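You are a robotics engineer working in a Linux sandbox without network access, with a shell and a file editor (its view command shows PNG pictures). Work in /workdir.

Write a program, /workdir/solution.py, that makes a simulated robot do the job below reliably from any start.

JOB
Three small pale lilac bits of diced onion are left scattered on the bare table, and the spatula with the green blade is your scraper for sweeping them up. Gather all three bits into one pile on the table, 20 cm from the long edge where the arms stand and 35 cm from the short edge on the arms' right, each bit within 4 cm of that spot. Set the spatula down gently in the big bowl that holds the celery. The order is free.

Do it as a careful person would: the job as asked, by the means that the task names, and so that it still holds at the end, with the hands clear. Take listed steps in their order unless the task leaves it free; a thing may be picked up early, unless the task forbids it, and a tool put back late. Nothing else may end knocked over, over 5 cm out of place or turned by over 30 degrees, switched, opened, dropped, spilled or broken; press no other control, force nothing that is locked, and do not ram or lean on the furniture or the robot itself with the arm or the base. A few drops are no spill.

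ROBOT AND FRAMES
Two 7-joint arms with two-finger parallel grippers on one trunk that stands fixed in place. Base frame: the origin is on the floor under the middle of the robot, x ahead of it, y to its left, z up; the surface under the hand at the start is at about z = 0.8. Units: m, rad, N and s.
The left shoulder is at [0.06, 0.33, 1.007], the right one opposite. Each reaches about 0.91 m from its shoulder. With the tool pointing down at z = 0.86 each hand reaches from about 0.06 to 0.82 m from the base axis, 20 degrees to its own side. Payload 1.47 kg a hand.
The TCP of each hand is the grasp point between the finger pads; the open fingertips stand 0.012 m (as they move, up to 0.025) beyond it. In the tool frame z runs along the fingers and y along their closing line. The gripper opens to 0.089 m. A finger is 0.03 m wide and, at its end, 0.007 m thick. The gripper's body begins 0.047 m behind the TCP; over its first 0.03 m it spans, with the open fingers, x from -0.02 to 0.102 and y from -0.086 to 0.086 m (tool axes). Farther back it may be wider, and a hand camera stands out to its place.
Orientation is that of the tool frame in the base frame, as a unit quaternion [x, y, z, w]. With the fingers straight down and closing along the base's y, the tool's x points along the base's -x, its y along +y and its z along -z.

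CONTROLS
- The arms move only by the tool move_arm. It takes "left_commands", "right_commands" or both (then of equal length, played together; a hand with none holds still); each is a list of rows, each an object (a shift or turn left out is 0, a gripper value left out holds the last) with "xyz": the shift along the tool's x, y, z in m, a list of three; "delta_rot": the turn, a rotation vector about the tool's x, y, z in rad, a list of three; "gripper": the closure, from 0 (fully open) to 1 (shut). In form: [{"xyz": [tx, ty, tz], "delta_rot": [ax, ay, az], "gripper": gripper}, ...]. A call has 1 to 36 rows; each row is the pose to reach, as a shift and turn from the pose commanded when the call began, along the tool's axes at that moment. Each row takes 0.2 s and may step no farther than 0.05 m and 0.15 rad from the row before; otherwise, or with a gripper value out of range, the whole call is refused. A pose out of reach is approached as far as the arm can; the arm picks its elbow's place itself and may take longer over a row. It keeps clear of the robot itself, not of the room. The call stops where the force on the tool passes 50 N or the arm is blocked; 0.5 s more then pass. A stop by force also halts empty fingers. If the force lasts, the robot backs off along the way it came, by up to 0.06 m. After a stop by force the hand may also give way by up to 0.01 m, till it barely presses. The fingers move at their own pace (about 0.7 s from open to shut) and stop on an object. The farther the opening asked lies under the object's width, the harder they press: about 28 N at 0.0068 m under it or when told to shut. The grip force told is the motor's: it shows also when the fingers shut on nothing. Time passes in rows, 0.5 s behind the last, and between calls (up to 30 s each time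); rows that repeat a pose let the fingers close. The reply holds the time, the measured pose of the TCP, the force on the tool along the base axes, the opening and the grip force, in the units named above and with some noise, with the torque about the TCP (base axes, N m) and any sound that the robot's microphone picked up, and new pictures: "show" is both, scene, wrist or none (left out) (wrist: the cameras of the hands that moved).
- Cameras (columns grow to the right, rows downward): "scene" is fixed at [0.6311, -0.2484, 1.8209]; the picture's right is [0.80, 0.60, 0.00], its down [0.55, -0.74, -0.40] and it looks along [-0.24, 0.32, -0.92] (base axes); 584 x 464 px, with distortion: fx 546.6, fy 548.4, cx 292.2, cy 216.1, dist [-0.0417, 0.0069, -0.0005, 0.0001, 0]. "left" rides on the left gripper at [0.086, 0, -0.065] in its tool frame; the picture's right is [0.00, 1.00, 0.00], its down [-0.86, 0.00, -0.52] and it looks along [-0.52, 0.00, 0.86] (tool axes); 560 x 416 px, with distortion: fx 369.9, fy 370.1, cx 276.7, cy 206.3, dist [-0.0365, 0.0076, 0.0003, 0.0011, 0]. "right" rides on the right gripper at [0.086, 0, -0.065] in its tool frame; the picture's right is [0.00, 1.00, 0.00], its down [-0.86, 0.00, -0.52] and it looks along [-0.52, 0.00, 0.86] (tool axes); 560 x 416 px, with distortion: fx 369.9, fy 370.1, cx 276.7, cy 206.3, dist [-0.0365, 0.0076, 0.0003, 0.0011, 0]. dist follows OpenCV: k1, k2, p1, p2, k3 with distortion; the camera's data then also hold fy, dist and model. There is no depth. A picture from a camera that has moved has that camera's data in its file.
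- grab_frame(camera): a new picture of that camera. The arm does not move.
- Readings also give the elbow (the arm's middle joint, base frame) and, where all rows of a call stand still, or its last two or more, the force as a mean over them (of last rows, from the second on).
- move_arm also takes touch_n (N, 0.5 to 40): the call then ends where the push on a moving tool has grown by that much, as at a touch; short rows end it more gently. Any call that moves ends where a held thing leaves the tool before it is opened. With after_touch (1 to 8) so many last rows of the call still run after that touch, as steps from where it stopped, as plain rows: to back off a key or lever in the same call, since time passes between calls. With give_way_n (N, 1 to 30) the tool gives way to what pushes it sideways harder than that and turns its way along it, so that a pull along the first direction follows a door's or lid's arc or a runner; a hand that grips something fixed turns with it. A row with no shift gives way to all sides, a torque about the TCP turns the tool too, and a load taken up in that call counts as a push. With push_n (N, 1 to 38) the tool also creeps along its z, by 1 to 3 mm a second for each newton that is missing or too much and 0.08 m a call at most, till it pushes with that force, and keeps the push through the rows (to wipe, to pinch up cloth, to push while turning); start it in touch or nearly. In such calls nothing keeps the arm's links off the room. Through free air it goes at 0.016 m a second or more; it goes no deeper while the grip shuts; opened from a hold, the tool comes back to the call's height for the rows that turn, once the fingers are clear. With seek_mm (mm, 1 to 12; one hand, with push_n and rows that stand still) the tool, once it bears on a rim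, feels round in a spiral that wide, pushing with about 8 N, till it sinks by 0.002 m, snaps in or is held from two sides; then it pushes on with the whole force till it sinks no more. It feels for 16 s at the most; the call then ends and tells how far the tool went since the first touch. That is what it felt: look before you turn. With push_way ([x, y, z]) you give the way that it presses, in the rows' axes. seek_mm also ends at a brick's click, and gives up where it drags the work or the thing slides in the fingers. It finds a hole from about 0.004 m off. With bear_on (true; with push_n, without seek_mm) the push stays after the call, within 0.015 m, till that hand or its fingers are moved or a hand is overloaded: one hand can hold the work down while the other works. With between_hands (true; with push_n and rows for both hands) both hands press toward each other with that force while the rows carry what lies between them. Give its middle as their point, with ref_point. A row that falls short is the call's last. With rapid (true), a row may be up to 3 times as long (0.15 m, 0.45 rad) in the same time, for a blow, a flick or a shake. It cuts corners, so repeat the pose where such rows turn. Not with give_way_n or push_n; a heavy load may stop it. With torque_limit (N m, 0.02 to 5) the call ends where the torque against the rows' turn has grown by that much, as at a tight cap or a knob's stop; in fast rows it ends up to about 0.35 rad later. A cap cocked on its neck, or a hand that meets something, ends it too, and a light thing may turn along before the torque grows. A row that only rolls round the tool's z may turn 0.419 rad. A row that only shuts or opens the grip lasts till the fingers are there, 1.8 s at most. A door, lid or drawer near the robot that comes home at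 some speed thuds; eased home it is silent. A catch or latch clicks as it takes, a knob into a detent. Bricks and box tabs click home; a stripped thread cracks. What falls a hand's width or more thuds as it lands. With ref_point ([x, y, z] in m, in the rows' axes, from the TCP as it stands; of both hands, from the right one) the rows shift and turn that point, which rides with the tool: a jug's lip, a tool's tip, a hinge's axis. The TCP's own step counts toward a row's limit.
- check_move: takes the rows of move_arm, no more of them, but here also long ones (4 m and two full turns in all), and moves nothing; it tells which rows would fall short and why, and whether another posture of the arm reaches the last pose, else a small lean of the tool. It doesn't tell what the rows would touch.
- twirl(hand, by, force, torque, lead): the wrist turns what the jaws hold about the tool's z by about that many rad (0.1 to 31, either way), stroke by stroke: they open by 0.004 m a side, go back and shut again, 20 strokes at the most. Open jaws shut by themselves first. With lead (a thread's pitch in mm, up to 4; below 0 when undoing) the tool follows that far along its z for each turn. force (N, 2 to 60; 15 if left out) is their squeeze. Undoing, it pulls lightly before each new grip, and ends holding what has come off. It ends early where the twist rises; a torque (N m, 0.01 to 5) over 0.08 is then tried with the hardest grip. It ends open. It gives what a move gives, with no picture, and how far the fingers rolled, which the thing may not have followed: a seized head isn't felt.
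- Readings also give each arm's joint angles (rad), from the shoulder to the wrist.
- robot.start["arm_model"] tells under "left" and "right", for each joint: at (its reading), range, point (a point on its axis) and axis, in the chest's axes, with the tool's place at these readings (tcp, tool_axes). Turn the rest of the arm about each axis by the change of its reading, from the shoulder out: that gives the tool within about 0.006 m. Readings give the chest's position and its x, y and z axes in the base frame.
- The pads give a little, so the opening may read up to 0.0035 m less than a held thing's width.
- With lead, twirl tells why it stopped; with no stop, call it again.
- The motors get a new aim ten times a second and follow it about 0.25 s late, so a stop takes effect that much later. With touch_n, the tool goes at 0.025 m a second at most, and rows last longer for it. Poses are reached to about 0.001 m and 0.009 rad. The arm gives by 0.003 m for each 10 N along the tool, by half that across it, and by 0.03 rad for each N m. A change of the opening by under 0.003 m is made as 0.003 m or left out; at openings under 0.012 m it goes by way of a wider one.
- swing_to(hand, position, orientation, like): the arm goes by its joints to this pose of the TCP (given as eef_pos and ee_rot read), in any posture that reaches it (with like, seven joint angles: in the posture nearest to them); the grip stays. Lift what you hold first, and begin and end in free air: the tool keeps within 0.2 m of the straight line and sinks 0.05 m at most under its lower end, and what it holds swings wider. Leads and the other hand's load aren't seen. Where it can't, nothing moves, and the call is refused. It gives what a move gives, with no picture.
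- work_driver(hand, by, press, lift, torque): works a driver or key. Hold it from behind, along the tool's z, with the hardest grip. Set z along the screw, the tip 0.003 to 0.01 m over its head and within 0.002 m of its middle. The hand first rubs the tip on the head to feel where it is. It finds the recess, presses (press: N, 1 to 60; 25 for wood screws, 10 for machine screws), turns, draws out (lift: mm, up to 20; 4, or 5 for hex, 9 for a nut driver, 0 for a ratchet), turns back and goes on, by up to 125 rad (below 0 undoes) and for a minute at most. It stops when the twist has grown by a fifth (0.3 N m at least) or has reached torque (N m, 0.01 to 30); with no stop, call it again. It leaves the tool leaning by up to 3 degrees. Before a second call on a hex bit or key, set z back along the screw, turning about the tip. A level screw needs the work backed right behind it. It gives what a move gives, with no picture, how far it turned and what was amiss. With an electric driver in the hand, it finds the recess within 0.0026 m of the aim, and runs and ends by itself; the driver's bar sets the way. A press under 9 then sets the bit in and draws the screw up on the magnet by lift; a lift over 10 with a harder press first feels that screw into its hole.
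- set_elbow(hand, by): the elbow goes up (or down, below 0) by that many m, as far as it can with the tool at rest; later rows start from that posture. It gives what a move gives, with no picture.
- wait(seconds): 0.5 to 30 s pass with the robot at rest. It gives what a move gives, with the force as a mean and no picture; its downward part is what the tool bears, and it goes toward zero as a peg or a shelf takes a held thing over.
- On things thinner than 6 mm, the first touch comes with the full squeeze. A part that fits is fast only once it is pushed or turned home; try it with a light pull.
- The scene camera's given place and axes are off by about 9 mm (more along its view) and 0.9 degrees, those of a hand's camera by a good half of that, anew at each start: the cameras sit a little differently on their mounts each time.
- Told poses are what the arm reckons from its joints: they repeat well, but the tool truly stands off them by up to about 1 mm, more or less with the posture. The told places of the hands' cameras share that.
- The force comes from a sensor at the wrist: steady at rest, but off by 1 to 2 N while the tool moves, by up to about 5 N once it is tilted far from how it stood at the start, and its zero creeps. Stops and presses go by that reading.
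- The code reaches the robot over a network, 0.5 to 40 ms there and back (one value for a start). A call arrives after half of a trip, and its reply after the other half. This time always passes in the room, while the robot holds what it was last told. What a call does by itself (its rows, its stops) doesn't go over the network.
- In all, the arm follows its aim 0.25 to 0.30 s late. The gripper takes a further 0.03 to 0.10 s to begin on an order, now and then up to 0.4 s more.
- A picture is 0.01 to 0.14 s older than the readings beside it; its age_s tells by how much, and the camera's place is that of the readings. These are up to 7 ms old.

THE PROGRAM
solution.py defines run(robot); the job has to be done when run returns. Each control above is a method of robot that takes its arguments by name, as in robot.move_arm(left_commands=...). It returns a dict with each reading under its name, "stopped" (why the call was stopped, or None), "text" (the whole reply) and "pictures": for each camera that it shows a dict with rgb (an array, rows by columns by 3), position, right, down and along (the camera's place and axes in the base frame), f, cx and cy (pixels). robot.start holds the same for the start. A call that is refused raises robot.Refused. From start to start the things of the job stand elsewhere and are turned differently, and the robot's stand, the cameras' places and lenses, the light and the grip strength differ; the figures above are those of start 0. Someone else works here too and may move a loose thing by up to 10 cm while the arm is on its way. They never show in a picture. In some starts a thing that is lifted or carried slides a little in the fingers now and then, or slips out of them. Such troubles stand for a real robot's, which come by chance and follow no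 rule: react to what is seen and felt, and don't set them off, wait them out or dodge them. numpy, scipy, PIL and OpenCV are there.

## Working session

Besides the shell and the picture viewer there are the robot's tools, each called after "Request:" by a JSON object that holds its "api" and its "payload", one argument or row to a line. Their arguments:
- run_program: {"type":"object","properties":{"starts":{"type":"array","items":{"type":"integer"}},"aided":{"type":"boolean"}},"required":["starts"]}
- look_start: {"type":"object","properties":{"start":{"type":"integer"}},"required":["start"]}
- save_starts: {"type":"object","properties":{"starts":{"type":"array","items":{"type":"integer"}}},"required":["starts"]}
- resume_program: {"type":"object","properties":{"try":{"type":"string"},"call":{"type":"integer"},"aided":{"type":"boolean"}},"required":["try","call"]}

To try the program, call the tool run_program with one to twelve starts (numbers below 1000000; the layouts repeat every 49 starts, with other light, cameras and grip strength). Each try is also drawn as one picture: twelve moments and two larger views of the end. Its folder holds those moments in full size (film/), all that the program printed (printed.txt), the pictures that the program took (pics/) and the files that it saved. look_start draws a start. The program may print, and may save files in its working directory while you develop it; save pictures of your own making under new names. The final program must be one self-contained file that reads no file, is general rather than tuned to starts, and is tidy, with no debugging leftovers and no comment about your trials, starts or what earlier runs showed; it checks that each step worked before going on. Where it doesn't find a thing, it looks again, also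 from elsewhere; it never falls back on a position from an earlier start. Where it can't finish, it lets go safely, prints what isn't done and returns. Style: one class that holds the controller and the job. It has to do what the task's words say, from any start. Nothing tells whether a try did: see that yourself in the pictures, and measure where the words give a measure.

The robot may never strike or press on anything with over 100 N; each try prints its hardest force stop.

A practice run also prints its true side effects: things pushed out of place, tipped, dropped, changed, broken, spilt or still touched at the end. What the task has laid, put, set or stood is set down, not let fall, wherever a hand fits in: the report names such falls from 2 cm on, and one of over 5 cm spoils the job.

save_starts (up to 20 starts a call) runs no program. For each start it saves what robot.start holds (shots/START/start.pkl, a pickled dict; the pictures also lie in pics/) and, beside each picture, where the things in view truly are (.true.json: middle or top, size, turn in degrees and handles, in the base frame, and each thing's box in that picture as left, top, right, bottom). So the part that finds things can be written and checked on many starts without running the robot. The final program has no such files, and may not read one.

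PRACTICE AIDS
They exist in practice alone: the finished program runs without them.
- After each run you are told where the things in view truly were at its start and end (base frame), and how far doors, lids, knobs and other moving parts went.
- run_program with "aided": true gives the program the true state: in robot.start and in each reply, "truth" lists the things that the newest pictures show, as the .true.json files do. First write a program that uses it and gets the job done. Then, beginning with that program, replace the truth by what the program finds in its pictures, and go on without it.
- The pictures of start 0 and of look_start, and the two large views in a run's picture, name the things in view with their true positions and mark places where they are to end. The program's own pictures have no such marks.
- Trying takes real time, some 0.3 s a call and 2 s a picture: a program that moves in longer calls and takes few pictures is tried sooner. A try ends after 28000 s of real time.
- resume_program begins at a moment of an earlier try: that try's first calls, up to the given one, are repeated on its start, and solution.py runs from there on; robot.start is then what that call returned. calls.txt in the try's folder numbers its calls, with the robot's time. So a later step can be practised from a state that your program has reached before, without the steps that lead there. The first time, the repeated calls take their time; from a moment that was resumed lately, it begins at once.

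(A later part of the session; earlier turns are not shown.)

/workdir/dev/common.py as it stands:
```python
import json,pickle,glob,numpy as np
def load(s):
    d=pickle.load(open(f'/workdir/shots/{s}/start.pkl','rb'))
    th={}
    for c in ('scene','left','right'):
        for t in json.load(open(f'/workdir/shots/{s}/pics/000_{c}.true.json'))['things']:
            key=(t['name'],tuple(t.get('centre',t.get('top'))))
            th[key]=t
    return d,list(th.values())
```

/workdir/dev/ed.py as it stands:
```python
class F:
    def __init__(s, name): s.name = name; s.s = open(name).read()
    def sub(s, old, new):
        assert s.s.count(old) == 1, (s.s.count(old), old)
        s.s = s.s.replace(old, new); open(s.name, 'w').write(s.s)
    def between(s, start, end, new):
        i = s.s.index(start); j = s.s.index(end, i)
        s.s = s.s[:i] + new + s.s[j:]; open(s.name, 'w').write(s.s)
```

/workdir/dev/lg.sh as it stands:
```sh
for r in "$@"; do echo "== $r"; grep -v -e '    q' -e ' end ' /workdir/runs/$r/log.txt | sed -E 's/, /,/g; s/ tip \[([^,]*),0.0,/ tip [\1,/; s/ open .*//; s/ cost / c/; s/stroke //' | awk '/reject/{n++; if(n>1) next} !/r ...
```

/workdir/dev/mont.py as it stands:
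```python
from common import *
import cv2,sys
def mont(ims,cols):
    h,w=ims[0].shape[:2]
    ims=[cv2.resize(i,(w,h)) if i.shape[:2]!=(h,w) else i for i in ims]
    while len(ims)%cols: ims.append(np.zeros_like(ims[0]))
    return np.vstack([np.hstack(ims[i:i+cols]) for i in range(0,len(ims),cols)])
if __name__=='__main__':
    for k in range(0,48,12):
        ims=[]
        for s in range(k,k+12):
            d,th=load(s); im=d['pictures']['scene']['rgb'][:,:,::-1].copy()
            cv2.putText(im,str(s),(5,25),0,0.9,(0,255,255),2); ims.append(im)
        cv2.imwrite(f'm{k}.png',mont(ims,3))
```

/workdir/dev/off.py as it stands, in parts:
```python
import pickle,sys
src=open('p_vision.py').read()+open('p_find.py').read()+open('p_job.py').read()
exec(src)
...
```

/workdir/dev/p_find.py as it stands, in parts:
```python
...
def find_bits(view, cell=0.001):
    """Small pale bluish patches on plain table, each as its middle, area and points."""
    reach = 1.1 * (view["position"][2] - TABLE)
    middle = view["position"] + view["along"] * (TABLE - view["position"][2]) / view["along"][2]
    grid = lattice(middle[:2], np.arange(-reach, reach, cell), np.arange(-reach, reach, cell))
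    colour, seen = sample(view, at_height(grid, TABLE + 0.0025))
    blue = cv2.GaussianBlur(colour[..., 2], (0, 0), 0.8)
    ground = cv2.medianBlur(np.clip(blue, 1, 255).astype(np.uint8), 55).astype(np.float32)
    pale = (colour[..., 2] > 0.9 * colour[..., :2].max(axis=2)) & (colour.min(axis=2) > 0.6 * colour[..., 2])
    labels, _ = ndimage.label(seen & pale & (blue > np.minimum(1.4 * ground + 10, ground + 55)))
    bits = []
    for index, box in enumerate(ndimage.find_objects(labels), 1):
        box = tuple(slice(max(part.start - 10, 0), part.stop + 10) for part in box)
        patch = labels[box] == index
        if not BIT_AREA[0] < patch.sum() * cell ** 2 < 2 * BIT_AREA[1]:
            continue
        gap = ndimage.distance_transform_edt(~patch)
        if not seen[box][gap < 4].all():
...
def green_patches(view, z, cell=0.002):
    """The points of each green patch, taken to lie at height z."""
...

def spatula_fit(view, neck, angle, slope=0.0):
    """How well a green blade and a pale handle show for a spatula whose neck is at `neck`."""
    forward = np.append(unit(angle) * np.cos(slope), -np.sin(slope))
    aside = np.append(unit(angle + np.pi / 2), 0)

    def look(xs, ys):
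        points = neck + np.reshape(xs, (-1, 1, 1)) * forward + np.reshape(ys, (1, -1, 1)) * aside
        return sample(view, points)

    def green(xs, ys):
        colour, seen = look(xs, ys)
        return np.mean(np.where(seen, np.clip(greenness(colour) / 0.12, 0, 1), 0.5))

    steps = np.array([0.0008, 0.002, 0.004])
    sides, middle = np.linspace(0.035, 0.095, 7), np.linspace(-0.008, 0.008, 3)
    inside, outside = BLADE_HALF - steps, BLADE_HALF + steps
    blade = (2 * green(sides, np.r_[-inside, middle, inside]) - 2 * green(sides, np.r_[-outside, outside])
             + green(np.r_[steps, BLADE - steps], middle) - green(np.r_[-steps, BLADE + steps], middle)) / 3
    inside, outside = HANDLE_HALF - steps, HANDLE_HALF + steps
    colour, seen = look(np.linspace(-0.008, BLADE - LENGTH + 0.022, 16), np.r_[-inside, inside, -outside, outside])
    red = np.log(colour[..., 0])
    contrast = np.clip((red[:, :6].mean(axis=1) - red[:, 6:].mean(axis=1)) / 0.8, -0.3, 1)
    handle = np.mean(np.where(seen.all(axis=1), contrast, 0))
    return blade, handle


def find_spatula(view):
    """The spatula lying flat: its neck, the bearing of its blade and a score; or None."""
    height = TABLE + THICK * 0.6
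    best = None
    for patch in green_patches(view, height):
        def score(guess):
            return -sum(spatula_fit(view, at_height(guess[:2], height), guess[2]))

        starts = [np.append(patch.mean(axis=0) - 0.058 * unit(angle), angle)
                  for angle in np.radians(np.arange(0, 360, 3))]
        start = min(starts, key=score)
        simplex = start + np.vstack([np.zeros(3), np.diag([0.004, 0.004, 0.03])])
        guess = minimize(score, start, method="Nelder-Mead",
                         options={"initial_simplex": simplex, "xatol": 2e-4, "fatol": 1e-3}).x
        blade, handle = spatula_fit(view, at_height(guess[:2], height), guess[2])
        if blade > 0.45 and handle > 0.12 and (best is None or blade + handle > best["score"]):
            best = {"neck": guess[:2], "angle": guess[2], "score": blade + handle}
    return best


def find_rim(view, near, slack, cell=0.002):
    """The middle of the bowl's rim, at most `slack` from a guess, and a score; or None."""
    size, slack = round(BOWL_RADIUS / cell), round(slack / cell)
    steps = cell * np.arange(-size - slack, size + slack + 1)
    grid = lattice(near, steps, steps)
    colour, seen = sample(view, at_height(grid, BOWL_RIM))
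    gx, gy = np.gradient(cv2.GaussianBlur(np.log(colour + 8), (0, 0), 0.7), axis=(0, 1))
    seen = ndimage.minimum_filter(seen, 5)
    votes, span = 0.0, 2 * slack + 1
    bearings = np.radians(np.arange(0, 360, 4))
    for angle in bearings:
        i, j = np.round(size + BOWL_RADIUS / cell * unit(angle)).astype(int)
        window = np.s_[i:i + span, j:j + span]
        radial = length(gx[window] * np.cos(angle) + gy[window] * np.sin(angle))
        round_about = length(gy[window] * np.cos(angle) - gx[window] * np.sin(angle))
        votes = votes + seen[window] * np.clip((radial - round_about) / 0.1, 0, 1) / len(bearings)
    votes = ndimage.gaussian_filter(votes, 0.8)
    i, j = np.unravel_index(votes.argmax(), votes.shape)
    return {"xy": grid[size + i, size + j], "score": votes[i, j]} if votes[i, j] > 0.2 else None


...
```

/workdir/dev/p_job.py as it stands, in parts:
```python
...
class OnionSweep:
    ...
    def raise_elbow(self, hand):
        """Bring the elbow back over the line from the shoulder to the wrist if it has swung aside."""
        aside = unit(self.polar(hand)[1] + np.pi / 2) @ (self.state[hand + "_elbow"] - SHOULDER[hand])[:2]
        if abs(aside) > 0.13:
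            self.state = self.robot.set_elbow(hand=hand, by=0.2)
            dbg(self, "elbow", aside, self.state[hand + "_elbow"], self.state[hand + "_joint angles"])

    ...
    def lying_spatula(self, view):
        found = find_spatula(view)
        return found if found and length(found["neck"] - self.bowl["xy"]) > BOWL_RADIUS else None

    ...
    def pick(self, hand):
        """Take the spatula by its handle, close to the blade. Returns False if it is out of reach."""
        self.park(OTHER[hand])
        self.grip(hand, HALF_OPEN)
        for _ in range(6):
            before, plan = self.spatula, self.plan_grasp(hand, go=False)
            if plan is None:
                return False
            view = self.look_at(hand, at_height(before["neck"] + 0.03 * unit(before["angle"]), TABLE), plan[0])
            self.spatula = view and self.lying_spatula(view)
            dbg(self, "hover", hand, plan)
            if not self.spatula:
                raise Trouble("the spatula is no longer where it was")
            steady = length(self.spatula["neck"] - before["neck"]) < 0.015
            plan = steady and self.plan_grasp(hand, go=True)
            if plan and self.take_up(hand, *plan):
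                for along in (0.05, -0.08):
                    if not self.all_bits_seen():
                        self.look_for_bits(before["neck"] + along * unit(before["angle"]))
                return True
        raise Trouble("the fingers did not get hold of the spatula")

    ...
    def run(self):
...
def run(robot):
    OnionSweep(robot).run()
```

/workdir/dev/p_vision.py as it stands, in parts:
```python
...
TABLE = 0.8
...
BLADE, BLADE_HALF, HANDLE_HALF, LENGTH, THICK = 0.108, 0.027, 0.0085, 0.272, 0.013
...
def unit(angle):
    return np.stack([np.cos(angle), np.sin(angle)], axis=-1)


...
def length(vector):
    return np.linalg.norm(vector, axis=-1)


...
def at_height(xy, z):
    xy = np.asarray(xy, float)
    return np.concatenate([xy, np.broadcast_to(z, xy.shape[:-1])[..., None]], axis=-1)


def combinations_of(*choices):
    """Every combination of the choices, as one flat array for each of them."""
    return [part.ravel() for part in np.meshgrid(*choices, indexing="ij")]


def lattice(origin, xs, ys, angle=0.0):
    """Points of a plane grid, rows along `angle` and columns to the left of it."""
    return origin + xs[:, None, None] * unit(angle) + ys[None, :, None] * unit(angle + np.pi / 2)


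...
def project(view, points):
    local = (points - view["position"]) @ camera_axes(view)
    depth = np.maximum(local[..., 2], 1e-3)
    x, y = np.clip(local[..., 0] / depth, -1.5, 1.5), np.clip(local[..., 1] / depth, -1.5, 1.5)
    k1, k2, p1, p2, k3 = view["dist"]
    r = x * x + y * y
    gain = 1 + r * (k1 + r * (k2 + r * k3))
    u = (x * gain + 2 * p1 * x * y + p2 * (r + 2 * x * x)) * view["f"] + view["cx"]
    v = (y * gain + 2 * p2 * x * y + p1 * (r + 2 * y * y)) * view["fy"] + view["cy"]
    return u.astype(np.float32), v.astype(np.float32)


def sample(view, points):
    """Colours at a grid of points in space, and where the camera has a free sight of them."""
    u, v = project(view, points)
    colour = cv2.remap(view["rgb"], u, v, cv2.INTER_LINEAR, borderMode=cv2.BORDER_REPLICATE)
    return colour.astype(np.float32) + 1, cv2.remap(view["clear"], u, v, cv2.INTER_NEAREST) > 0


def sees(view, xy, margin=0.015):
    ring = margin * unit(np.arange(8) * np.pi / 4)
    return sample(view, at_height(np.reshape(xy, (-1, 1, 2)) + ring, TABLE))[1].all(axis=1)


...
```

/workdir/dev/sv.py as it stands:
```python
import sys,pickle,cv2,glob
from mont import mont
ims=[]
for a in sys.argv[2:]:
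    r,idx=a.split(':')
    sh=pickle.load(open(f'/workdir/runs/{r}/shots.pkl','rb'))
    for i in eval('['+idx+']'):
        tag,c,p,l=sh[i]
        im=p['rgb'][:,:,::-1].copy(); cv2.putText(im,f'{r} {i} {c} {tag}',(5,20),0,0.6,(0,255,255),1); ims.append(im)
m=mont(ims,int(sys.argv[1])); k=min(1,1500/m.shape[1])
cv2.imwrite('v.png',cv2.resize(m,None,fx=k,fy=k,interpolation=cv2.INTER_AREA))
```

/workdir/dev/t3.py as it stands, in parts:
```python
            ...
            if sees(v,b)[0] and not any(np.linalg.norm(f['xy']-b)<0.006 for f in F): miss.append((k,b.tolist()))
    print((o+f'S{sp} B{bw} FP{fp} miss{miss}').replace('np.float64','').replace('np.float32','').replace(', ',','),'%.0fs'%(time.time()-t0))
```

Request:
{"api": "run_program", "payload": {
  "starts": [12,17,18,20,21,22,29,31]
}}

```text
start 12: the program ran to its end; ended at 1014 s after 759 calls; force stops 0; side effects: none; picture: runs/021_start12/film.png
truly, at the start (base frame, m): silicone spatula middle [0.32, 0.35, 0.806], turned -70.0 degrees; onion piece middle [0.492, 0.036, 0.801], turned 70.0 degrees; plank table top [0.72, 0.46, 0.8], turned -90.0 degrees; onion piece middle [0.514, -0.362, 0.801], turned -42.0 degrees; onion piece middle [0.479, -0.254, 0.802], turned 177.0 degrees; enamel bowl middle [0.721, 0.155, 0.849], turned -90.0 degrees
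truly, at the end (base frame, m): silicone spatula middle [0.764, 0.165, 0.867], turned -165.0 degrees; onion piece middle [0.369, -0.1, 0.801], turned 124.0 degrees; plank table top [0.72, 0.46, 0.8], turned -90.0 degrees; onion piece middle [0.359, -0.114, 0.801], turned 30.0 degrees; onion piece middle [0.353, -0.102, 0.802], turned 134.0 degrees; enamel bowl middle [0.721, 0.155, 0.849], turned -90.0 degrees
Trouble: the fingers did not get hold of the spatula
Trouble: the fingers did not get hold of the spatula
Trouble: the fingers did not get hold of the spatula
Trouble: the spatula slipped out of the fingers
Trouble: the spatula slipped out of the fingers
ok spot [0.362, -0.108] shots 140

start 17: the program ran to its end; ended at 240 s after 153 calls; force stops 0; side effects: none; picture: runs/021_start17/film.png
truly, at the start (base frame, m): silicone spatula middle [0.496, 0.082, 0.806], turned -143.0 degrees; onion piece middle [0.411, 0.193, 0.801], turned 91.0 degrees; onion piece middle [0.236, -0.271, 0.801], turned -33.0 degrees; onion piece middle [0.471, -0.137, 0.802], turned -65.0 degrees; enamel bowl middle [0.771, 0.205, 0.849], turned -90.0 degrees
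truly, at the end (base frame, m): silicone spatula middle [0.824, 0.205, 0.872], turned -178.0 degrees; plank table top [0.77, 0.51, 0.8], turned -90.0 degrees; onion piece middle [0.417, -0.065, 0.802], turned -53.0 degrees; enamel bowl middle [0.771, 0.205, 0.849], turned -90.0 degrees
ok spot [0.413, -0.057] shots 24

start 18: the program ran to its end; ended at 235 s after 146 calls; force stops 0; side effects: none; picture: runs/021_start18/film.png
truly, at the start (base frame, m): silicone spatula middle [0.384, 0.344, 0.806], turned -23.0 degrees; onion piece middle [0.413, 0.192, 0.801], turned 104.0 degrees; onion piece middle [0.471, -0.268, 0.802], turned -152.0 degrees; enamel bowl middle [0.721, 0.105, 0.849], turned -90.0 degrees
truly, at the end (base frame, m): silicone spatula middle [0.767, 0.094, 0.869], turned 176.0 degrees; onion piece middle [0.36, -0.165, 0.802], turned -153.0 degrees; enamel bowl middle [0.721, 0.105, 0.849], turned -90.0 degrees
ok spot [0.364, -0.156] shots 23

start 20: the program ran to its end; ended at 286 s after 199 calls; force stops 0; side effects: none; picture: runs/021_start20/film.png
truly, at the start (base frame, m): silicone spatula middle [0.244, 0.297, 0.806], turned -129.0 degrees; onion piece middle [0.203, -0.177, 0.801], turned 117.0 degrees; plank table top [0.72, 0.46, 0.8], turned -90.0 degrees; onion piece middle [0.382, -0.272, 0.801], turned -70.0 degrees; onion piece middle [0.429, -0.178, 0.802], turned -24.0 degrees; enamel bowl middle [0.721, 0.155, 0.849], turned -90.0 degrees
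truly, at the end (base frame, m): silicone spatula middle [0.775, 0.168, 0.873], turned -165.0 degrees; plank table top [0.72, 0.46, 0.8], turned -90.0 degrees; onion piece middle [0.355, -0.102, 0.801], turned -12.0 degrees; onion piece middle [0.364, -0.097, 0.802], turned -2.0 degrees; enamel bowl middle [0.721, 0.155, 0.849], turned -90.0 degrees
ok spot [0.362, -0.106] shots 27

start 21: the program ran to its end; ended at 237 s after 141 calls; force stops 0; side effects: none; picture: runs/021_start21/film.png
truly, at the start (base frame, m): silicone spatula middle [0.384, 0.062, 0.806], turned 116.0 degrees; onion piece middle [0.326, 0.215, 0.801], turned 37.0 degrees; plank table top [0.72, 0.51, 0.8], turned -90.0 degrees; onion piece middle [0.518, -0.322, 0.801], turned 51.0 degrees; onion piece middle [0.48, -0.257, 0.802], turned 107.0 degrees; enamel bowl middle [0.721, 0.205, 0.849], turned -90.0 degrees
truly, at the end (base frame, m): silicone spatula middle [0.686, 0.243, 0.868], turned -38.0 degrees; onion piece middle [0.367, -0.048, 0.801], turned -1.0 degrees; plank table top [0.72, 0.51, 0.8], turned -90.0 degrees; onion piece middle [0.364, -0.071, 0.801], turned 56.0 degrees; onion piece middle [0.353, -0.063, 0.802], turned 61.0 degrees; enamel bowl middle [0.721, 0.205, 0.849], turned -90.0 degrees
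ok spot [0.362, -0.057] shots 23

start 22: the program ran to its end; ended at 270 s after 163 calls; force stops 0; side effects: none; picture: runs/021_start22/film.png
truly, at the start (base frame, m): silicone spatula middle [0.419, 0.095, 0.806], turned -148.0 degrees; onion piece middle [0.512, -0.069, 0.801], turned 53.0 degrees; plank table top [0.77, 0.46, 0.8], turned -90.0 degrees; onion piece middle [0.392, -0.324, 0.801], turned -60.0 degrees; onion piece middle [0.662, -0.14, 0.802], turned 153.0 degrees; enamel bowl middle [0.771, 0.155, 0.849], turned -90.0 degrees
truly, at the end (base frame, m): silicone spatula middle [0.823, 0.147, 0.872], turned 173.0 degrees; onion piece middle [0.406, -0.103, 0.801], turned 102.0 degrees; plank table top [0.77, 0.46, 0.8], turned -90.0 degrees; onion piece middle [0.4, -0.111, 0.801], turned -57.0 degrees; onion piece middle [0.421, -0.108, 0.802], turned 170.0 degrees; enamel bowl middle [0.771, 0.155, 0.849], turned -90.0 degrees
ok spot [0.415, -0.108] shots 24

start 29: the program crashed; ended at 1101 s after 791 calls; force stops 0; side effects: none; picture: runs/021_start29/film.png
truly, at the start (base frame, m): silicone spatula middle [0.246, 0.302, 0.806], turned 119.0 degrees; onion piece middle [0.29, 0.106, 0.801], turned 166.0 degrees; plank table top [0.72, 0.46, 0.8], turned -90.0 degrees; onion piece middle [0.213, -0.307, 0.801], turned -98.0 degrees; onion piece middle [0.531, -0.227, 0.802], turned -91.0 degrees; enamel bowl middle [0.721, 0.155, 0.849], turned -90.0 degrees
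truly, at the end (base frame, m): silicone spatula middle [0.778, 0.152, 0.873], turned -179.0 degrees; onion piece middle [0.372, -0.094, 0.801], turned -170.0 degrees; onion piece middle [0.364, -0.107, 0.801], turned -148.0 degrees; onion piece middle [0.379, -0.11, 0.802], turned -96.0 degrees; enamel bowl middle [0.721, 0.155, 0.849], turned -90.0 degrees; casserole lid middle [0.82, -0.22, 0.934], turned -10.0 degrees
Trouble: the spatula is no longer where it was
Trouble: the spatula slipped out of the fingers
Trouble: the spatula slipped out of the fingers
Trouble: the spatula slipped out of the fingers
Trouble: the spatula slipped out of the fingers
Trouble: the spatula slipped out of the fingers
ok spot [0.362, -0.106] shots 138
TOO LONG

start 31: the program ran to its end; ended at 436 s after 321 calls; force stops 0; side effects: none; picture: runs/021_start31/film.png
truly, at the start (base frame, m): silicone spatula middle [0.533, 0.302, 0.806], turned -179.0 degrees; plank table top [0.77, 0.41, 0.8], turned -90.0 degrees; onion piece middle [0.25, -0.31, 0.801], turned 106.0 degrees; onion piece middle [0.52, 0.04, 0.802], turned 38.0 degrees; enamel bowl middle [0.771, 0.105, 0.849], turned -90.0 degrees
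truly, at the end (base frame, m): silicone spatula middle [0.819, 0.091, 0.871], turned 168.0 degrees; onion piece middle [0.417, -0.155, 0.801], turned 138.0 degrees; plank table top [0.77, 0.41, 0.8], turned -90.0 degrees; onion piece middle [0.401, -0.17, 0.801], turned 77.0 degrees; onion piece middle [0.405, -0.158, 0.802], turned -4.0 degrees; enamel bowl middle [0.771, 0.105, 0.849], turned -90.0 degrees; wooden spoon middle [0.35, 0.9, 0.808], turned -90.0 degrees
Trouble: the spatula slipped out of the fingers
ok spot [0.413, -0.157] shots 52
```

```bash
cd /workdir/dev; sh lg.sh 021_start12 | cut -c1-170 | awk 'NR<14 || NR>62'
```

```text
== 021_start12
t8 elbow 0.1764 [0.0349,0.2819,1.3001] [-1.215,-0.358,-0.119,1.89,0.257,1.681,-1.803]
t26 elbow -0.1462 [-0.0499,-0.3039,1.2821] [-0.363,-0.557,-0.283,2.019,0.267,1.93,-2.1]
t41 stock corner [0.162,-0.458] -0.0 bowl [0.722,0.155] spat ([0.328,0.325],290,1.67) [([0.479,-0.253],175),([0.514,-0.362],124),([0.492,0.036],128)]
t62 elbow -0.2909 [-0.102,0.3421,1.2571] [0.236,-0.724,0.524,2.817,-0.269,1.059,1.82]
t62 hover left 0.133 ([0.323,0.338],290,1.3)
t73 closed 0.0163 0.133 0.0325 False
t74 missed 0.0021
t78 hover left 0.133 ([0.319,0.346],290,1.23)
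t88 closed 0.0168 0.133 None False
t90 missed 0.002
t94 hover left 0.133 ([0.316,0.351],290,1.21)
t105 closed 0.0168 0.133 None False
t413 missed 0.0026
t416 hover left 0.133 ([0.319,0.334],295,1.4)
t427 closed 0.0163 0.133 0.031 False
t428 missed 0.0024
t432 hover left 0.133 ([0.318,0.335],295,1.38)
t443 closed 0.0168 0.133 0.0315 False
t444 missed 0.0024
t445 trouble 65 the fingers did not get hold of the spatula
t452 elbow 0.2362 [0.0019,0.2939,1.2968] [-0.846,-0.387,-0.384,1.885,0.15,1.658,-1.688]
t459 elbow 0.1367 [-0.0981,-0.3271,1.259] [0.058,-0.731,0.222,2.215,0.627,1.525,-1.332]
t488 stock corner [0.162,-0.458] -0.0 bowl [0.721,0.156] spat ([0.324,0.322],295,1.69) [([0.479,-0.253],176),([0.514,-0.362],125),([0.492,0.036],130)]
t505 elbow -0.2918 [-0.1021,0.337,1.2571] [0.215,-0.719,0.557,2.812,-0.255,1.056,1.829]
t505 hover left 0.133 ([0.319,0.332],295,1.43)
t516 closed 0.0163 0.133 0.0295 False
t517 missed 0.0021
t520 hover left 0.133 ([0.324,0.321],296,1.59)
t531 closed 0.0163 0.133 0.0185 False
  [t541 neck 0.014]  [t545 neck 0.0125]  [t550 neck 0.011]t557 left [0.491,0.035] len 0.21 rel 0 slope 48 c0.0 True err -0.0023
t571 RES pull 55 len 0.21 miss 0.002 True
t571 handover
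t600 elbow 0.1479 [-0.028,0.3009,1.29] [-0.613,-0.456,-0.548,1.906,0.066,1.637,-1.606]
t611 hover right 0.133 ([0.504,0.046],80,1.48)
t622 closed 0.0163 0.133 0.0255 False
  [t634 neck 0.015]t634 reseat 0.168
t657 hover right 0.133 ([0.528,-0.069],340,1.62)
t667 closed 0.0163 0.133 0.02 False
t676 right [0.479,-0.253] len 0.20 rel 0 slope 55 c0.0 True err -0.0016
  [t690 neck 0.018]t690 RES pull 55 len 0.20 miss 0.005 True
  [t693 neck 0.0185]t700 right [0.515,-0.362] len 0.16 rel 0 slope 55 c0.0 True err 0.0007
t706 trouble 90 the spatula slipped out of the fingers
t712 elbow 0.1472 [-0.1011,-0.3062,1.2562] [-0.058,-0.747,0.283,2.206,0.677,1.573,-1.382]
t741 stock corner [0.162,-0.458] -0.0 bowl [0.722,0.155] spat ([0.406,-0.216],277,1.91) [([0.369,-0.102],108),([0.387,-0.399],134)]
t780 stock corner [0.162,-0.458] -0.0 bowl [0.722,0.155] spat ([0.407,-0.216],277,1.97) [([0.368,-0.103],98),([0.387,-0.399],132)]
t793 elbow 0.1618 [-0.1141,-0.2761,1.243] [-0.271,-0.834,0.105,2.089,0.6,1.929,-1.571]
t820 stock corner [0.162,-0.458] -0.0 bowl [0.722,0.155] spat ([0.407,-0.216],277,1.97) [([0.387,-0.4],131),([0.365,-0.103],194)]
t837 hover right 0.133 ([0.406,-0.213],277,1.33)
t847 closed 0.0163 0.133 0.023 False
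  [t852 neck 0.019]t859 right [0.388,-0.399] len 0.16 rel 0 slope 51 c0.0 True err 0.0009
  [t870 neck 0.0155]t870 RES pull 58 len 0.16 miss 0.006 True
t877 right [0.385,-0.262] len 0.17 rel 0 slope 48 c0.0 True err 0.0016
t889 RES pull 55 len 0.17 miss 0.003 False
  [t891 neck 0.015]t891 RES pull 55 len 0.17 miss 0.003 True
t892 trouble 124 the spatula slipped out of the fingers
t925 stock corner [0.162,-0.458] -0.0 bowl [0.721,0.155] spat ([0.496,-0.233],253,1.92) [([0.367,-0.1],156),([0.359,-0.114],124)]
t939 elbow -0.156 [0.111,0.1101,1.2012] [-1.709,-0.695,2.747,1.386,-0.353,0.883,1.349]
t939 hover left 0.133 ([0.497,-0.226],253,1.44)
t951 closed 0.0163 0.133 0.027 False
  [t966 neck 0.0255]t966 rim [-0.002 -0.002] 0.4534
t968 bowl [15.0,22.0,0.0] 0.07 None
t979 rest True -0.0048
t989 swing left [-1.927,-0.476,2.217,1.649,-0.112,0.834,1.0] [-1.222,-0.356,-0.11,1.885,0.253,1.684,-1.801]
t1014 done 140 [([0.367,-0.1],124),([0.358,-0.114],128)]
```

```bash
cd /workdir/dev && sh lg.sh 021_start29 | grep -v -e RES | sed -E 's/stock corner [^ ]* [^ ]* bowl [^ ]*//' | cut -c1-130; grep -h elbow ../runs/021*/log.txt | cut -c1-130 | head
```

```text
== 021_start29
t8 elbow 0.1633 [0.0429,0.2801,1.3] [-1.292,-0.356,-0.056,1.883,0.267,1.689,-1.817]
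t26 elbow -0.1459 [-0.0473,-0.2961,1.2828] [-0.424,-0.555,-0.246,2.026,0.284,1.932,-2.121]
t43  spat ([0.233,0.326],119,1.7) [([0.213,-0.306],138),([0.531,-0.226],197),([0.29,0.106],123)]
t65 hover right 0.133 ([0.234,0.326],119,1.6)
t81 closed 0.0163 0.133 0.02 False
  [t98 neck 0.0095]t98 reseat 0.168
t123 hover right 0.133 ([0.52,-0.068],340,1.41)
t135 closed 0.0 0.133 None False
t136 missed 0.0022
t139 hover right 0.133 None
t139 trouble 16 the spatula is no longer where it was
t167 elbow -0.1489 [0.0061,0.2521,1.289] [-0.675,-0.464,0.546,1.944,0.717,1.674,-1.705]
t175  spat ([0.492,-0.141],340,1.61) [([0.213,-0.306],142),([0.531,-0.226],211),([0.29,0.106],119)]
t190 hover right 0.133 ([0.491,-0.142],340,1.31)
t201 closed 0.0163 0.133 0.0205 False
  [t204 neck 0.02]t212 right [0.532,-0.226] len 0.22 rel 0 slope 55 c0.0 True err -0.0001
t242 right [0.354,-0.128] len 0.05 rel -180 slope 42 c0.8 True err 0.0031
t245 trouble 30 the spatula slipped out of the fingers
t255 elbow -0.1622 [-0.0401,-0.4539,1.2582] [0.82,-0.738,-0.225,2.255,0.248,1.321,-0.969]
t269 elbow -0.1462 [-0.0519,-0.3061,1.282] [-0.347,-0.562,-0.293,2.023,0.264,1.927,-2.089]
t279 elbow -0.1327 [0.0002,0.3029,1.297] [-0.236,-0.391,0.243,1.962,0.578,1.567,-1.583]
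t287  spat ([0.306,-0.251],68,1.66) [([0.354,-0.127],190),([0.316,-0.155],126),([0.213,-0.307],140),([0.29,0.106],124)]
t304 elbow 0.2604 [-0.0063,-0.3759,1.2941] [0.763,-0.443,0.23,2.649,-0.449,1.22,2.22]
t304 hover right 0.133 ([0.303,-0.258],69,1.33)
t314 closed 0.0163 0.133 0.027 False
  [t320 neck 0.026]t328 right [0.354,-0.128] len 0.05 rel -180 slope 42 c0.8 True err 0.0051
  [t340 neck 0.0165]t340 reseat 0.168
t361 hover right 0.133 ([0.377,0.169],100,1.01)
t372 closed 0.0163 0.133 0.028 False
t373 missed 0.0025
t377 hover right 0.133 ([0.377,0.168],100,1.05)
t388 closed 0.0163 0.133 0.0285 False
t388 missed 0.0024
t392 hover right 0.133 ([0.375,0.179],100,1.22)
t402 closed 0.0163 0.133 0.0185 False
t406 trouble 51 the spatula slipped out of the fingers
t416 elbow -0.1372 [-0.0332,-0.4619,1.257] [0.874,-0.742,-0.258,2.246,0.218,1.323,-0.935]
t430 elbow -0.1534 [-0.0628,-0.321,1.278] [-0.227,-0.59,-0.37,2.033,0.234,1.906,-2.033]
t446  spat ([0.322,0.008],103,1.64) [([0.366,-0.101],178),([0.213,-0.306],137)]
t486  spat ([0.322,0.008],103,1.72) [([0.366,-0.101],161),([0.213,-0.306],132)]
t520 elbow -0.1712 [-0.0102,0.3202,1.296] [0.042,-0.408,0.243,1.859,0.569,1.538,-1.272]
t528  spat ([0.322,0.008],103,1.72) [([0.213,-0.306],143),([0.366,-0.102],180)]
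t550 hover right 0.133 ([0.322,0.007],103,1.3)
t560 closed 0.0163 0.133 0.021 False
  [t564 neck 0.0065]t564 reseat 0.232
t586 hover right 0.133 ([0.376,0.169],100,1.23)
t597 closed 0.0163 0.133 0.0195 False
t600 trouble 84 the spatula slipped out of the fingers
t638  spat ([0.374,0.159],100,1.67) [([0.366,-0.102],198),([0.213,-0.306],142),([0.277,0.097],122)]
t656 hover right 0.133 ([0.376,0.158],99,1.73)
t668 closed 0.0163 0.133 0.021 False
t669 trouble 96 the spatula slipped out of the fingers
t706  spat ([0.374,0.154],100,1.7) [([0.366,-0.102],184),([0.213,-0.306],140),([0.276,0.098],123)]
t722 hover right 0.133 ([0.374,0.154],100,1.76)
t734 closed 0.0163 0.133 0.02 False
  [t737 neck 0.0185]t744 right [0.277,0.098] len 0.23 rel 0 slope 48 c0.2 True err 0.0026
  [t762 neck 0.015]t769 right [0.214,-0.307] len 0.10 rel -180 slope 43 c4.4 True err 0.0000
t778 handover
t810 elbow -0.1662 [0.016,-0.286,1.298] [-1.011,-0.377,-0.267,1.892,0.197,1.663,-1.744]
t818 hover left 0.133 ([0.504,-0.036],81,1.34)
t829 closed 0.0163 0.133 0.021 False
  reject left [0.56,-1.37,0.1,0.94,0.84,0.0] row 18,19,20,21,22,23,24,25,26,27,28,29,30 (row 18: the arm would meet the other arm;
t830 handover
t867 hover right 0.133 ([0.505,-0.042],80,1.04)
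t878 closed 0.0163 0.133 0.025 False
t884 elbow 0.1445 [-0.1111,-0.459,1.213] [0.679,-0.979,0.138,2.978,-0.524,1.524,2.176]
t888 right [0.21,-0.234] len 0.09 rel -180 slope 42 c5.0 True err 0.0052
t904 right [0.192,-0.162] len 0.09 rel 0 slope 36 c4.4 True err 0.0054
t912 handover
t942 elbow -0.1483 [0.035,-0.2801,1.299] [-1.216,-0.365,-0.112,1.894,0.25,1.681,-1.796]
t948 hover left 0.133 ([0.336,0.114],120,1.35)
t951 elbow -0.1912 [0.03,0.2889,1.2999] [-0.113,-0.241,0.799,2.527,0.243,0.801,-0.55]
t960 closed 0.0163 0.133 0.0195 False
  reject left [0.52,-1.17,0.11,2.45,0.63,0.0] row 24 (row 24: the arm would meet the other arm; short by 0.01 m and 0.0 rad; anoth
t961 trouble 120 the spatula slipped out of the fingers
t975 elbow 0.176 [-0.0799,-0.3841,1.2639] [0.384,-0.705,0.038,2.234,0.473,1.419,-1.176]
t1005  spat ([0.338,0.109],119,1.74) [([0.369,-0.104],313),([0.239,-0.213],132)]
t1014 elbow -0.137 [-0.1349,0.3178,1.2319] [-0.014,-0.888,0.18,2.972,0.826,0.993,-1.642]
t1014 hover left 0.133 ([0.338,0.109],119,1.41)
t1024 closed 0.0163 0.133 0.02 False
t1029 elbow -0.1399 [0.025,0.297,1.3011] [0.278,-0.195,0.895,2.299,-0.096,0.688,0.724]
  [t1029 neck 0.0195]t1038 left [0.239,-0.213] len 0.15 rel 0 slope 36 c3.3 True err 0.0038
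t1058 left [0.28,-0.084] len 0.10 rel 0 slope 42 c0.5 True err 0.0027
  [t1071 neck 0.0165]t1071 rim [-0.002 -0.002] 0.4746
t1075 bowl [0.0,19.0,0.0] 0.0 None
t1083 rest True 0.0122
t1101 done 138 [([0.373,-0.108],306),([0.372,-0.093],104)]
t8 elbow 0.1764 [0.0349, 0.2819, 1.3001] [-1.215, -0.358, -0.119, 1.89, 0.257, 1.681, -1.803]
t26 elbow -0.1462 [-0.0499, -0.3039, 1.2821] [-0.363, -0.557, -0.283, 2.019, 0.267, 1.93, -2.1]
t62 elbow -0.2909 [-0.102, 0.3421, 1.2571] [0.236, -0.724, 0.524, 2.817, -0.269, 1.059, 1.82]
t111 elbow -0.131 [-0.1069, 0.3819, 1.248] [0.398, -0.794, 0.326, 2.887, -0.38, 1.115, 1.855]
t162 elbow 0.2285 [-0.0049, 0.2978, 1.296] [-0.768, -0.396, -0.442, 1.881, 0.129, 1.655, -1.67]
t215 elbow -0.2907 [-0.1052, 0.3419, 1.2551] [0.236, -0.735, 0.534, 2.822, -0.257, 1.063, 1.815]
t248 elbow -0.1311 [-0.103, 0.381, 1.2511] [0.407, -0.775, 0.337, 2.875, -0.379, 1.117, 1.873]
t314 elbow 0.2292 [-0.0051, 0.2961, 1.2949] [-0.789, -0.401, -0.431, 1.895, 0.136, 1.649, -1.676]
t322 elbow 0.1464 [-0.1009, -0.3091, 1.256] [-0.042, -0.747, 0.276, 2.206, 0.667, 1.567, -1.372]
t367 elbow -0.2927 [-0.1109, 0.333, 1.251] [0.185, -0.754, 0.583, 2.815, -0.208, 1.063, 1.772]
```

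```bash
cd /workdir/dev && python3 - <<'EOF'
import pickle
for r,ts in (('021_start12',(62,78,94)),('021_start29',(139,361,867))):
    sh=pickle.load(open(f'../runs/{r}/shots.pkl','rb'))
    print(r,[min(range(len(sh)),key=lambda i:abs(float(sh[i][0])-t)) for t in ts])
EOF
python3 - <<'EOF'
import pickle,subprocess
a=[]
for r,ts in (('021_start12',(62,78,94)),('021_start29',(139,361,867))):
    sh=pickle.load(open(f'/workdir/runs/{r}/shots.pkl','rb'))
    a.append(r+':'+','.join(str(min(range(len(sh)),key=lambda i:abs(float(sh[i][0])-t))) for t in ts))
subprocess.run(['python3','sv.py','3']+a,cwd='/workdir/dev')
EOF
```

```text
021_start12 [10, 12, 14]
021_start29 [15, 45, 114]
```

View /workdir/dev/v.png

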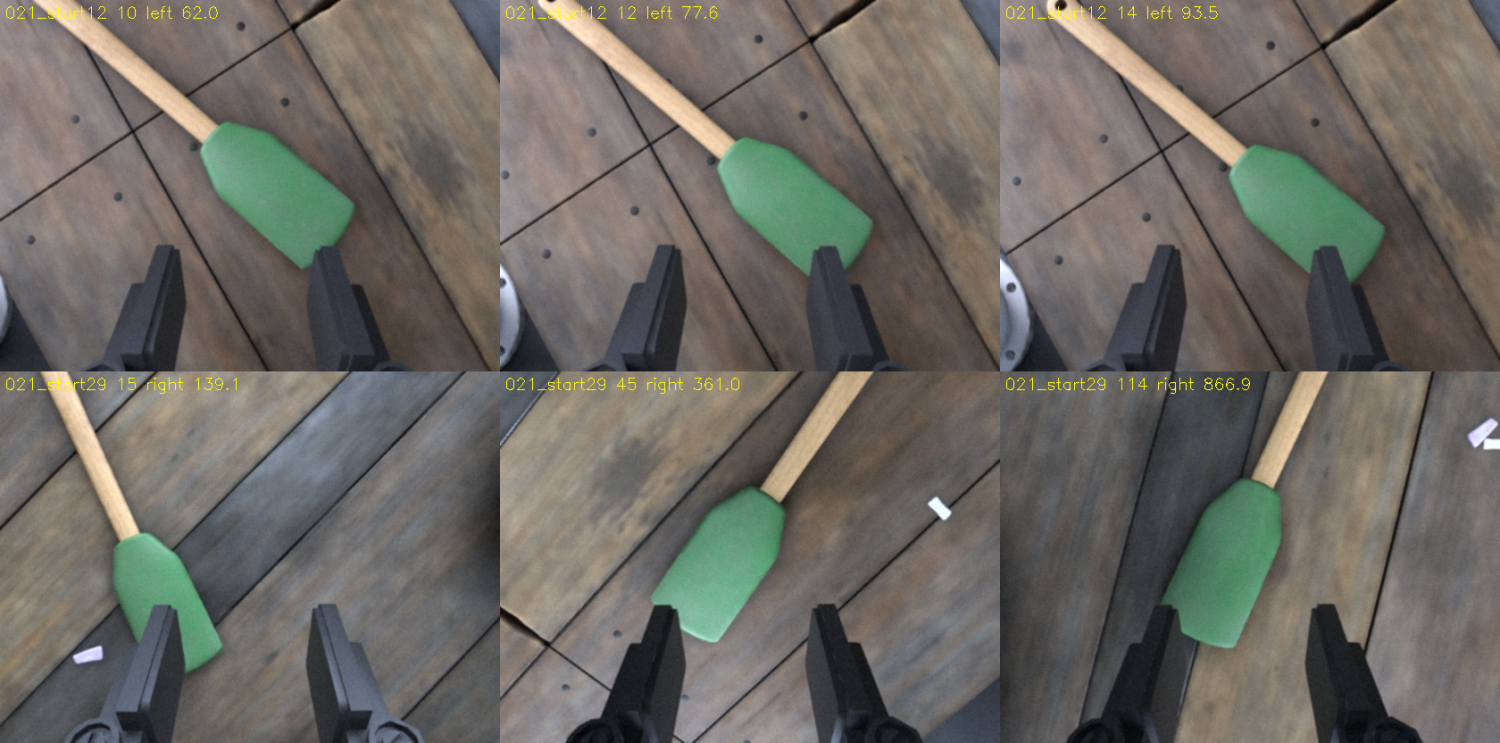

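```bash
cd /workdir/dev && cp p_find.py p_find_v1.py && python3 - <<'EOF'
from ed import F
f = F('p_find.py')
f.between('def find_spatula(view):', 'def find_rim(', '''def find_spatula(view):
    """The spatula lying flat: its neck, the bearing of its blade and a score; or None."""
    def neck(guess):
        return guess[:2] - BLADE / 2 * unit(guess[2])

    def fit(guess):
        return spatula_fit(view, at_height(neck(guess), height), guess[2])

    def misfit(guess):
        return -sum(fit(guess))

    height = TABLE + THICK * 0.6
    searches = [([0], [0], np.arange(0, 360, 3)), ([0], np.linspace(-0.018, 0.018, 13), np.arange(-14, 15, 2)),
                (np.linspace(-0.036, 0.036, 37), [0], [0])]
    best = None
    for patch in green_patches(view, height):
        guess = np.append(patch.mean(axis=0), 0)
        for search in searches:
            along, aside, turn = combinations_of(*search)
            shifts = np.outer(along, unit(guess[2])) + np.outer(aside, unit(guess[2] + np.pi / 2))
            guess = min(guess + np.column_stack([shifts, np.radians(turn)]), key=misfit)
        simplex = guess + np.vstack([np.zeros(3), np.diag([0.002, 0.002, 0.02])])
        guess = minimize(misfit, guess, method="Nelder-Mead",
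                         options={"initial_simplex": simplex, "xatol": 2e-4, "fatol": 1e-3}).x
        blade, handle = fit(guess)
        if blade > 0.45 and handle > 0.12 and (best is None or blade + handle > best["score"]):
            best = {"neck": neck(guess), "angle": guess[2], "score": blade + handle}
    return best


''')
f.sub('def spatula_fit(view, neck, angle, slope=0.0):', 'def spatula_fit(view, neck, angle):')
f.sub('''    forward = np.append(unit(angle) * np.cos(slope), -np.sin(slope))
    aside = np.append(unit(angle + np.pi / 2), 0)

    def look(xs, ys):
        points = neck + np.reshape(xs, (-1, 1, 1)) * forward + np.reshape(ys, (1, -1, 1)) * aside
        return sample(view, points)
''', '''    def look(xs, ys):
        return sample(view, at_height(lattice(neck[:2], xs, ys, angle), neck[2]))
''')
j = F('p_job.py')
j.sub('before["neck"] + 0.03 * unit(before["angle"]), TABLE), plan[0])', 'before["neck"] + 0.06 * unit(before["angle"]), TABLE), plan[0])')
j.sub('if abs(aside) > 0.13:', 'if abs(aside) > 0.2:')
EOF
cat > t11.py <<'EOF'
import pickle,glob,re,time
exec(open('p_vision.py').read()); exec(open('p_find_v1.py').read()); old=find_spatula; oldfit=spatula_fit
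G={}; exec(open('p_vision.py').read()+open('p_find.py').read(),G); new=G['find_spatula']
n=0;T=0
for d in sorted(glob.glob('../runs/021_*')):
    sh=pickle.load(open(d+'/shots.pkl','rb'))
    ts=[int(m) for m in re.findall(r't(\d+) hover',open(d+'/log.txt').read())]
    out=[]
    for t in ts:
        i=min(range(len(sh)),key=lambda i:abs(float(sh[i][0])-t)); v=sh[i][2]
        a=old(v); t0=time.time(); b=new(v); T+=time.time()-t0; n+=1
        if a is None or b is None or length(a['neck']-b['neck'])>0.003 or b['score']<1.2:
            out.append((t,a and round(a['score'],2),b and (round(b['score'],2),b['neck'].round(3).tolist())))
    print(d[8:],len(ts),str(out).replace('np.float64','').replace('np.float32','').replace(', ',',')[:900])
print(T/n)
EOF
python3 t11.py
```

```text
021_start12 24 [(62,(1.3),((1.51),[0.328,0.324])),(78,(1.23),((1.53),[0.327,0.324])),(94,(1.21),((1.5),[0.327,0.324])),(111,(1.28),((1.47),[0.326,0.324])),(128,(1.3),((1.52),[0.326,0.324])),(143,(1.28),((1.56),[0.326,0.323])),(215,(1.33),((1.56),[0.326,0.323])),(231,(1.31),((1.55),[0.325,0.323])),(248,(1.28),((1.51),[0.326,0.323])),(263,(1.32),((1.55),[0.325,0.323])),(279,(1.31),((1.57),[0.325,0.323])),(295,(1.32),((1.58),[0.325,0.323])),(367,(1.39),((1.56),[0.325,0.323])),(384,(1.32),((1.58),[0.325,0.322])),(401,(1.39),((1.6),[0.324,0.322])),(416,(1.4),((1.58),[0.324,0.322])),(432,(1.38),((1.57),[0.325,0.321])),(505,(1.43),((1.62),[0.324,0.322])),(611,(1.48),((1.65),[0.505,0.053])),(837,(1.33),((1.48),[0.407,-0.217])),(939,(1.44),((1.76),[0.495,-0.234]))]
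021_start17 1 []
021_start18 1 []
021_start20 3 [(176,(1.19),((1.38),[0.36,0.079]))]
021_start21 1 []
021_start22 2 []
021_start29 16 [(139,None,((1.27),[0.492,-0.141])),(304,(1.33),((1.5),[0.306,-0.251])),(361,(1.01),((1.19),[0.375,0.178])),(377,(1.05),((1.24),[0.376,0.178])),(867,(1.04),((1.22),[0.506,-0.036]))]
021_start31 7 [(130,(1.26),((1.48),[0.569,0.396]))]
0.1982302492315119
```

```bash
cd /workdir/dev && grep " bits " ../runs/021_start12/log.txt | cut -c1-170; cat > v3.py <<'EOF'
import sys,pickle,cv2,numpy as np
from mont import mont
exec(open('p_vision.py').read()+open('p_find.py').read())
r=sys.argv[1]; xy=np.array(eval(sys.argv[2])); sh=pickle.load(open(f'/workdir/runs/{r}/shots.pkl','rb')); ims=[]
for i in eval('['+sys.argv[3]+']'):
    tag,c,v,l=sh[i]
    if not sees(v,xy)[0]: continue
    st=np.arange(-0.04,0.04,0.00033); g=lattice(xy,st,st); col,seen=sample(v,at_height(g,TABLE+0.0025))
    im=np.clip(col[...,::-1],0,255).astype(np.uint8).copy()
    B=[b for b in find_bits(v) if length(b['xy']-xy)<0.05]
    for b in B:
        p=((b['xy']-g[0,0])/0.00033).astype(int); cv2.circle(im,(int(p[1]),int(p[0])),3,(0,0,255),-1)
    cv2.putText(im,f'{i} {float(tag):.0f} '+str([round(b['area']*1e6) for b in B]),(3,15),0,0.5,(0,255,255),1); ims.append(im)
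cv2.imwrite('v.png',mont(ims[:12],6))
EOF
python3 v3.py 021_start12 0.36,-0.11 "*range(86,140)"
```

```text
t571 bits [([0.514, -0.362], 125), ([0.479, -0.253], 189), ([0.372, -0.11], 114)]
t690 bits [([0.514, -0.362], 125), ([0.352, -0.116], 169), ([0.369, -0.103], 107)]
t870 bits [([0.365, -0.103], 194), ([0.385, -0.262], 128)]
t889 bits [([0.36, -0.113], 117), ([0.37, -0.1], 105)]
t891 bits [([0.36, -0.114], 111), ([0.356, -0.102], 61), ([0.37, -0.1], 103)]
```

View /workdir/dev/v.png

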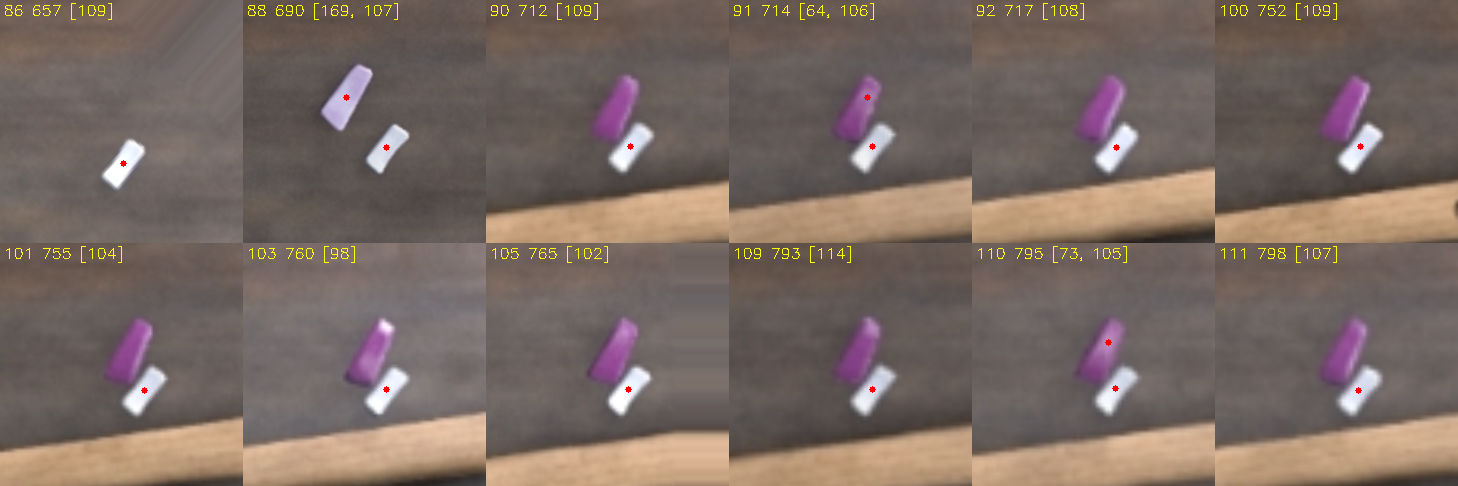

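```bash
cd /workdir/dev && python3 - <<'EOF'
from ed import F
f = F('p_find.py')
f.sub('"""Small pale bluish patches on plain table, each as its middle, area and points."""', '"""Small patches of pale flesh or purple skin on plain table, each as its middle, area and points."""')
f.sub('''    blue = cv2.GaussianBlur(colour[..., 2], (0, 0), 0.8)
''', '''    purple = np.maximum(colour[..., ::2].min(axis=2) - 1.15 * colour[..., 1], 0)
    blue = cv2.GaussianBlur(colour[..., 2] + 1.5 * purple, (0, 0), 0.8)
''')
f.sub('labels, _ = ndimage.label(seen & pale & (blue', 'labels, _ = ndimage.label(seen & (pale | (purple > 5)) & (blue')
EOF
python3 v3.py 021_start12 0.36,-0.11 "*range(90,140,2)"; cat > t12.py <<'EOF'
import pickle,glob,sys
from multiprocessing import Pool
A={}; exec(open('p_vision.py').read()+open('p_find_v1.py').read(),A)
exec(open('p_vision.py').read()+open('p_find.py').read())
def one(d):
    sh=pickle.load(open(d+'/shots.pkl','rb'))[:40]; out=[]
    for i,s in enumerate(sh):
        a,b=A['find_bits'](s[2]),find_bits(s[2])
        for x in b:
            if not any(length(x['xy']-y['xy'])<0.003 and abs(x['area']-y['area'])<25e-6 for y in a): out.append((i,'+',x['xy'].round(2).tolist(),round(x['area']*1e6)))
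        for y in a:
            if not any(length(x['xy']-y['xy'])<0.003 and abs(x['area']-y['area'])<25e-6 for x in b): out.append((i,'-',y['xy'].round(2).tolist(),round(y['area']*1e6)))
    return d[8:],str(out).replace(', ',',')[:400]
with Pool(4) as p:
    for r in p.map(one,sorted(glob.glob('../runs/021_*')+glob.glob('../runs/017_*')+['../runs/019_start%d'%k for k in (1,8,10,14,15)])): print(*r)
EOF
nproc; python3 t12.py
```

```text
2
017_start1 []
017_start3 []
017_start5 []
017_start6 []
017_start8 []
017_start9 []
019_start1 []
019_start10 []
019_start14 []
019_start15 []
019_start8 []
021_start12 []
021_start17 []
021_start18 []
021_start20 []
021_start21 []
021_start22 []
021_start29 []
021_start31 []
```

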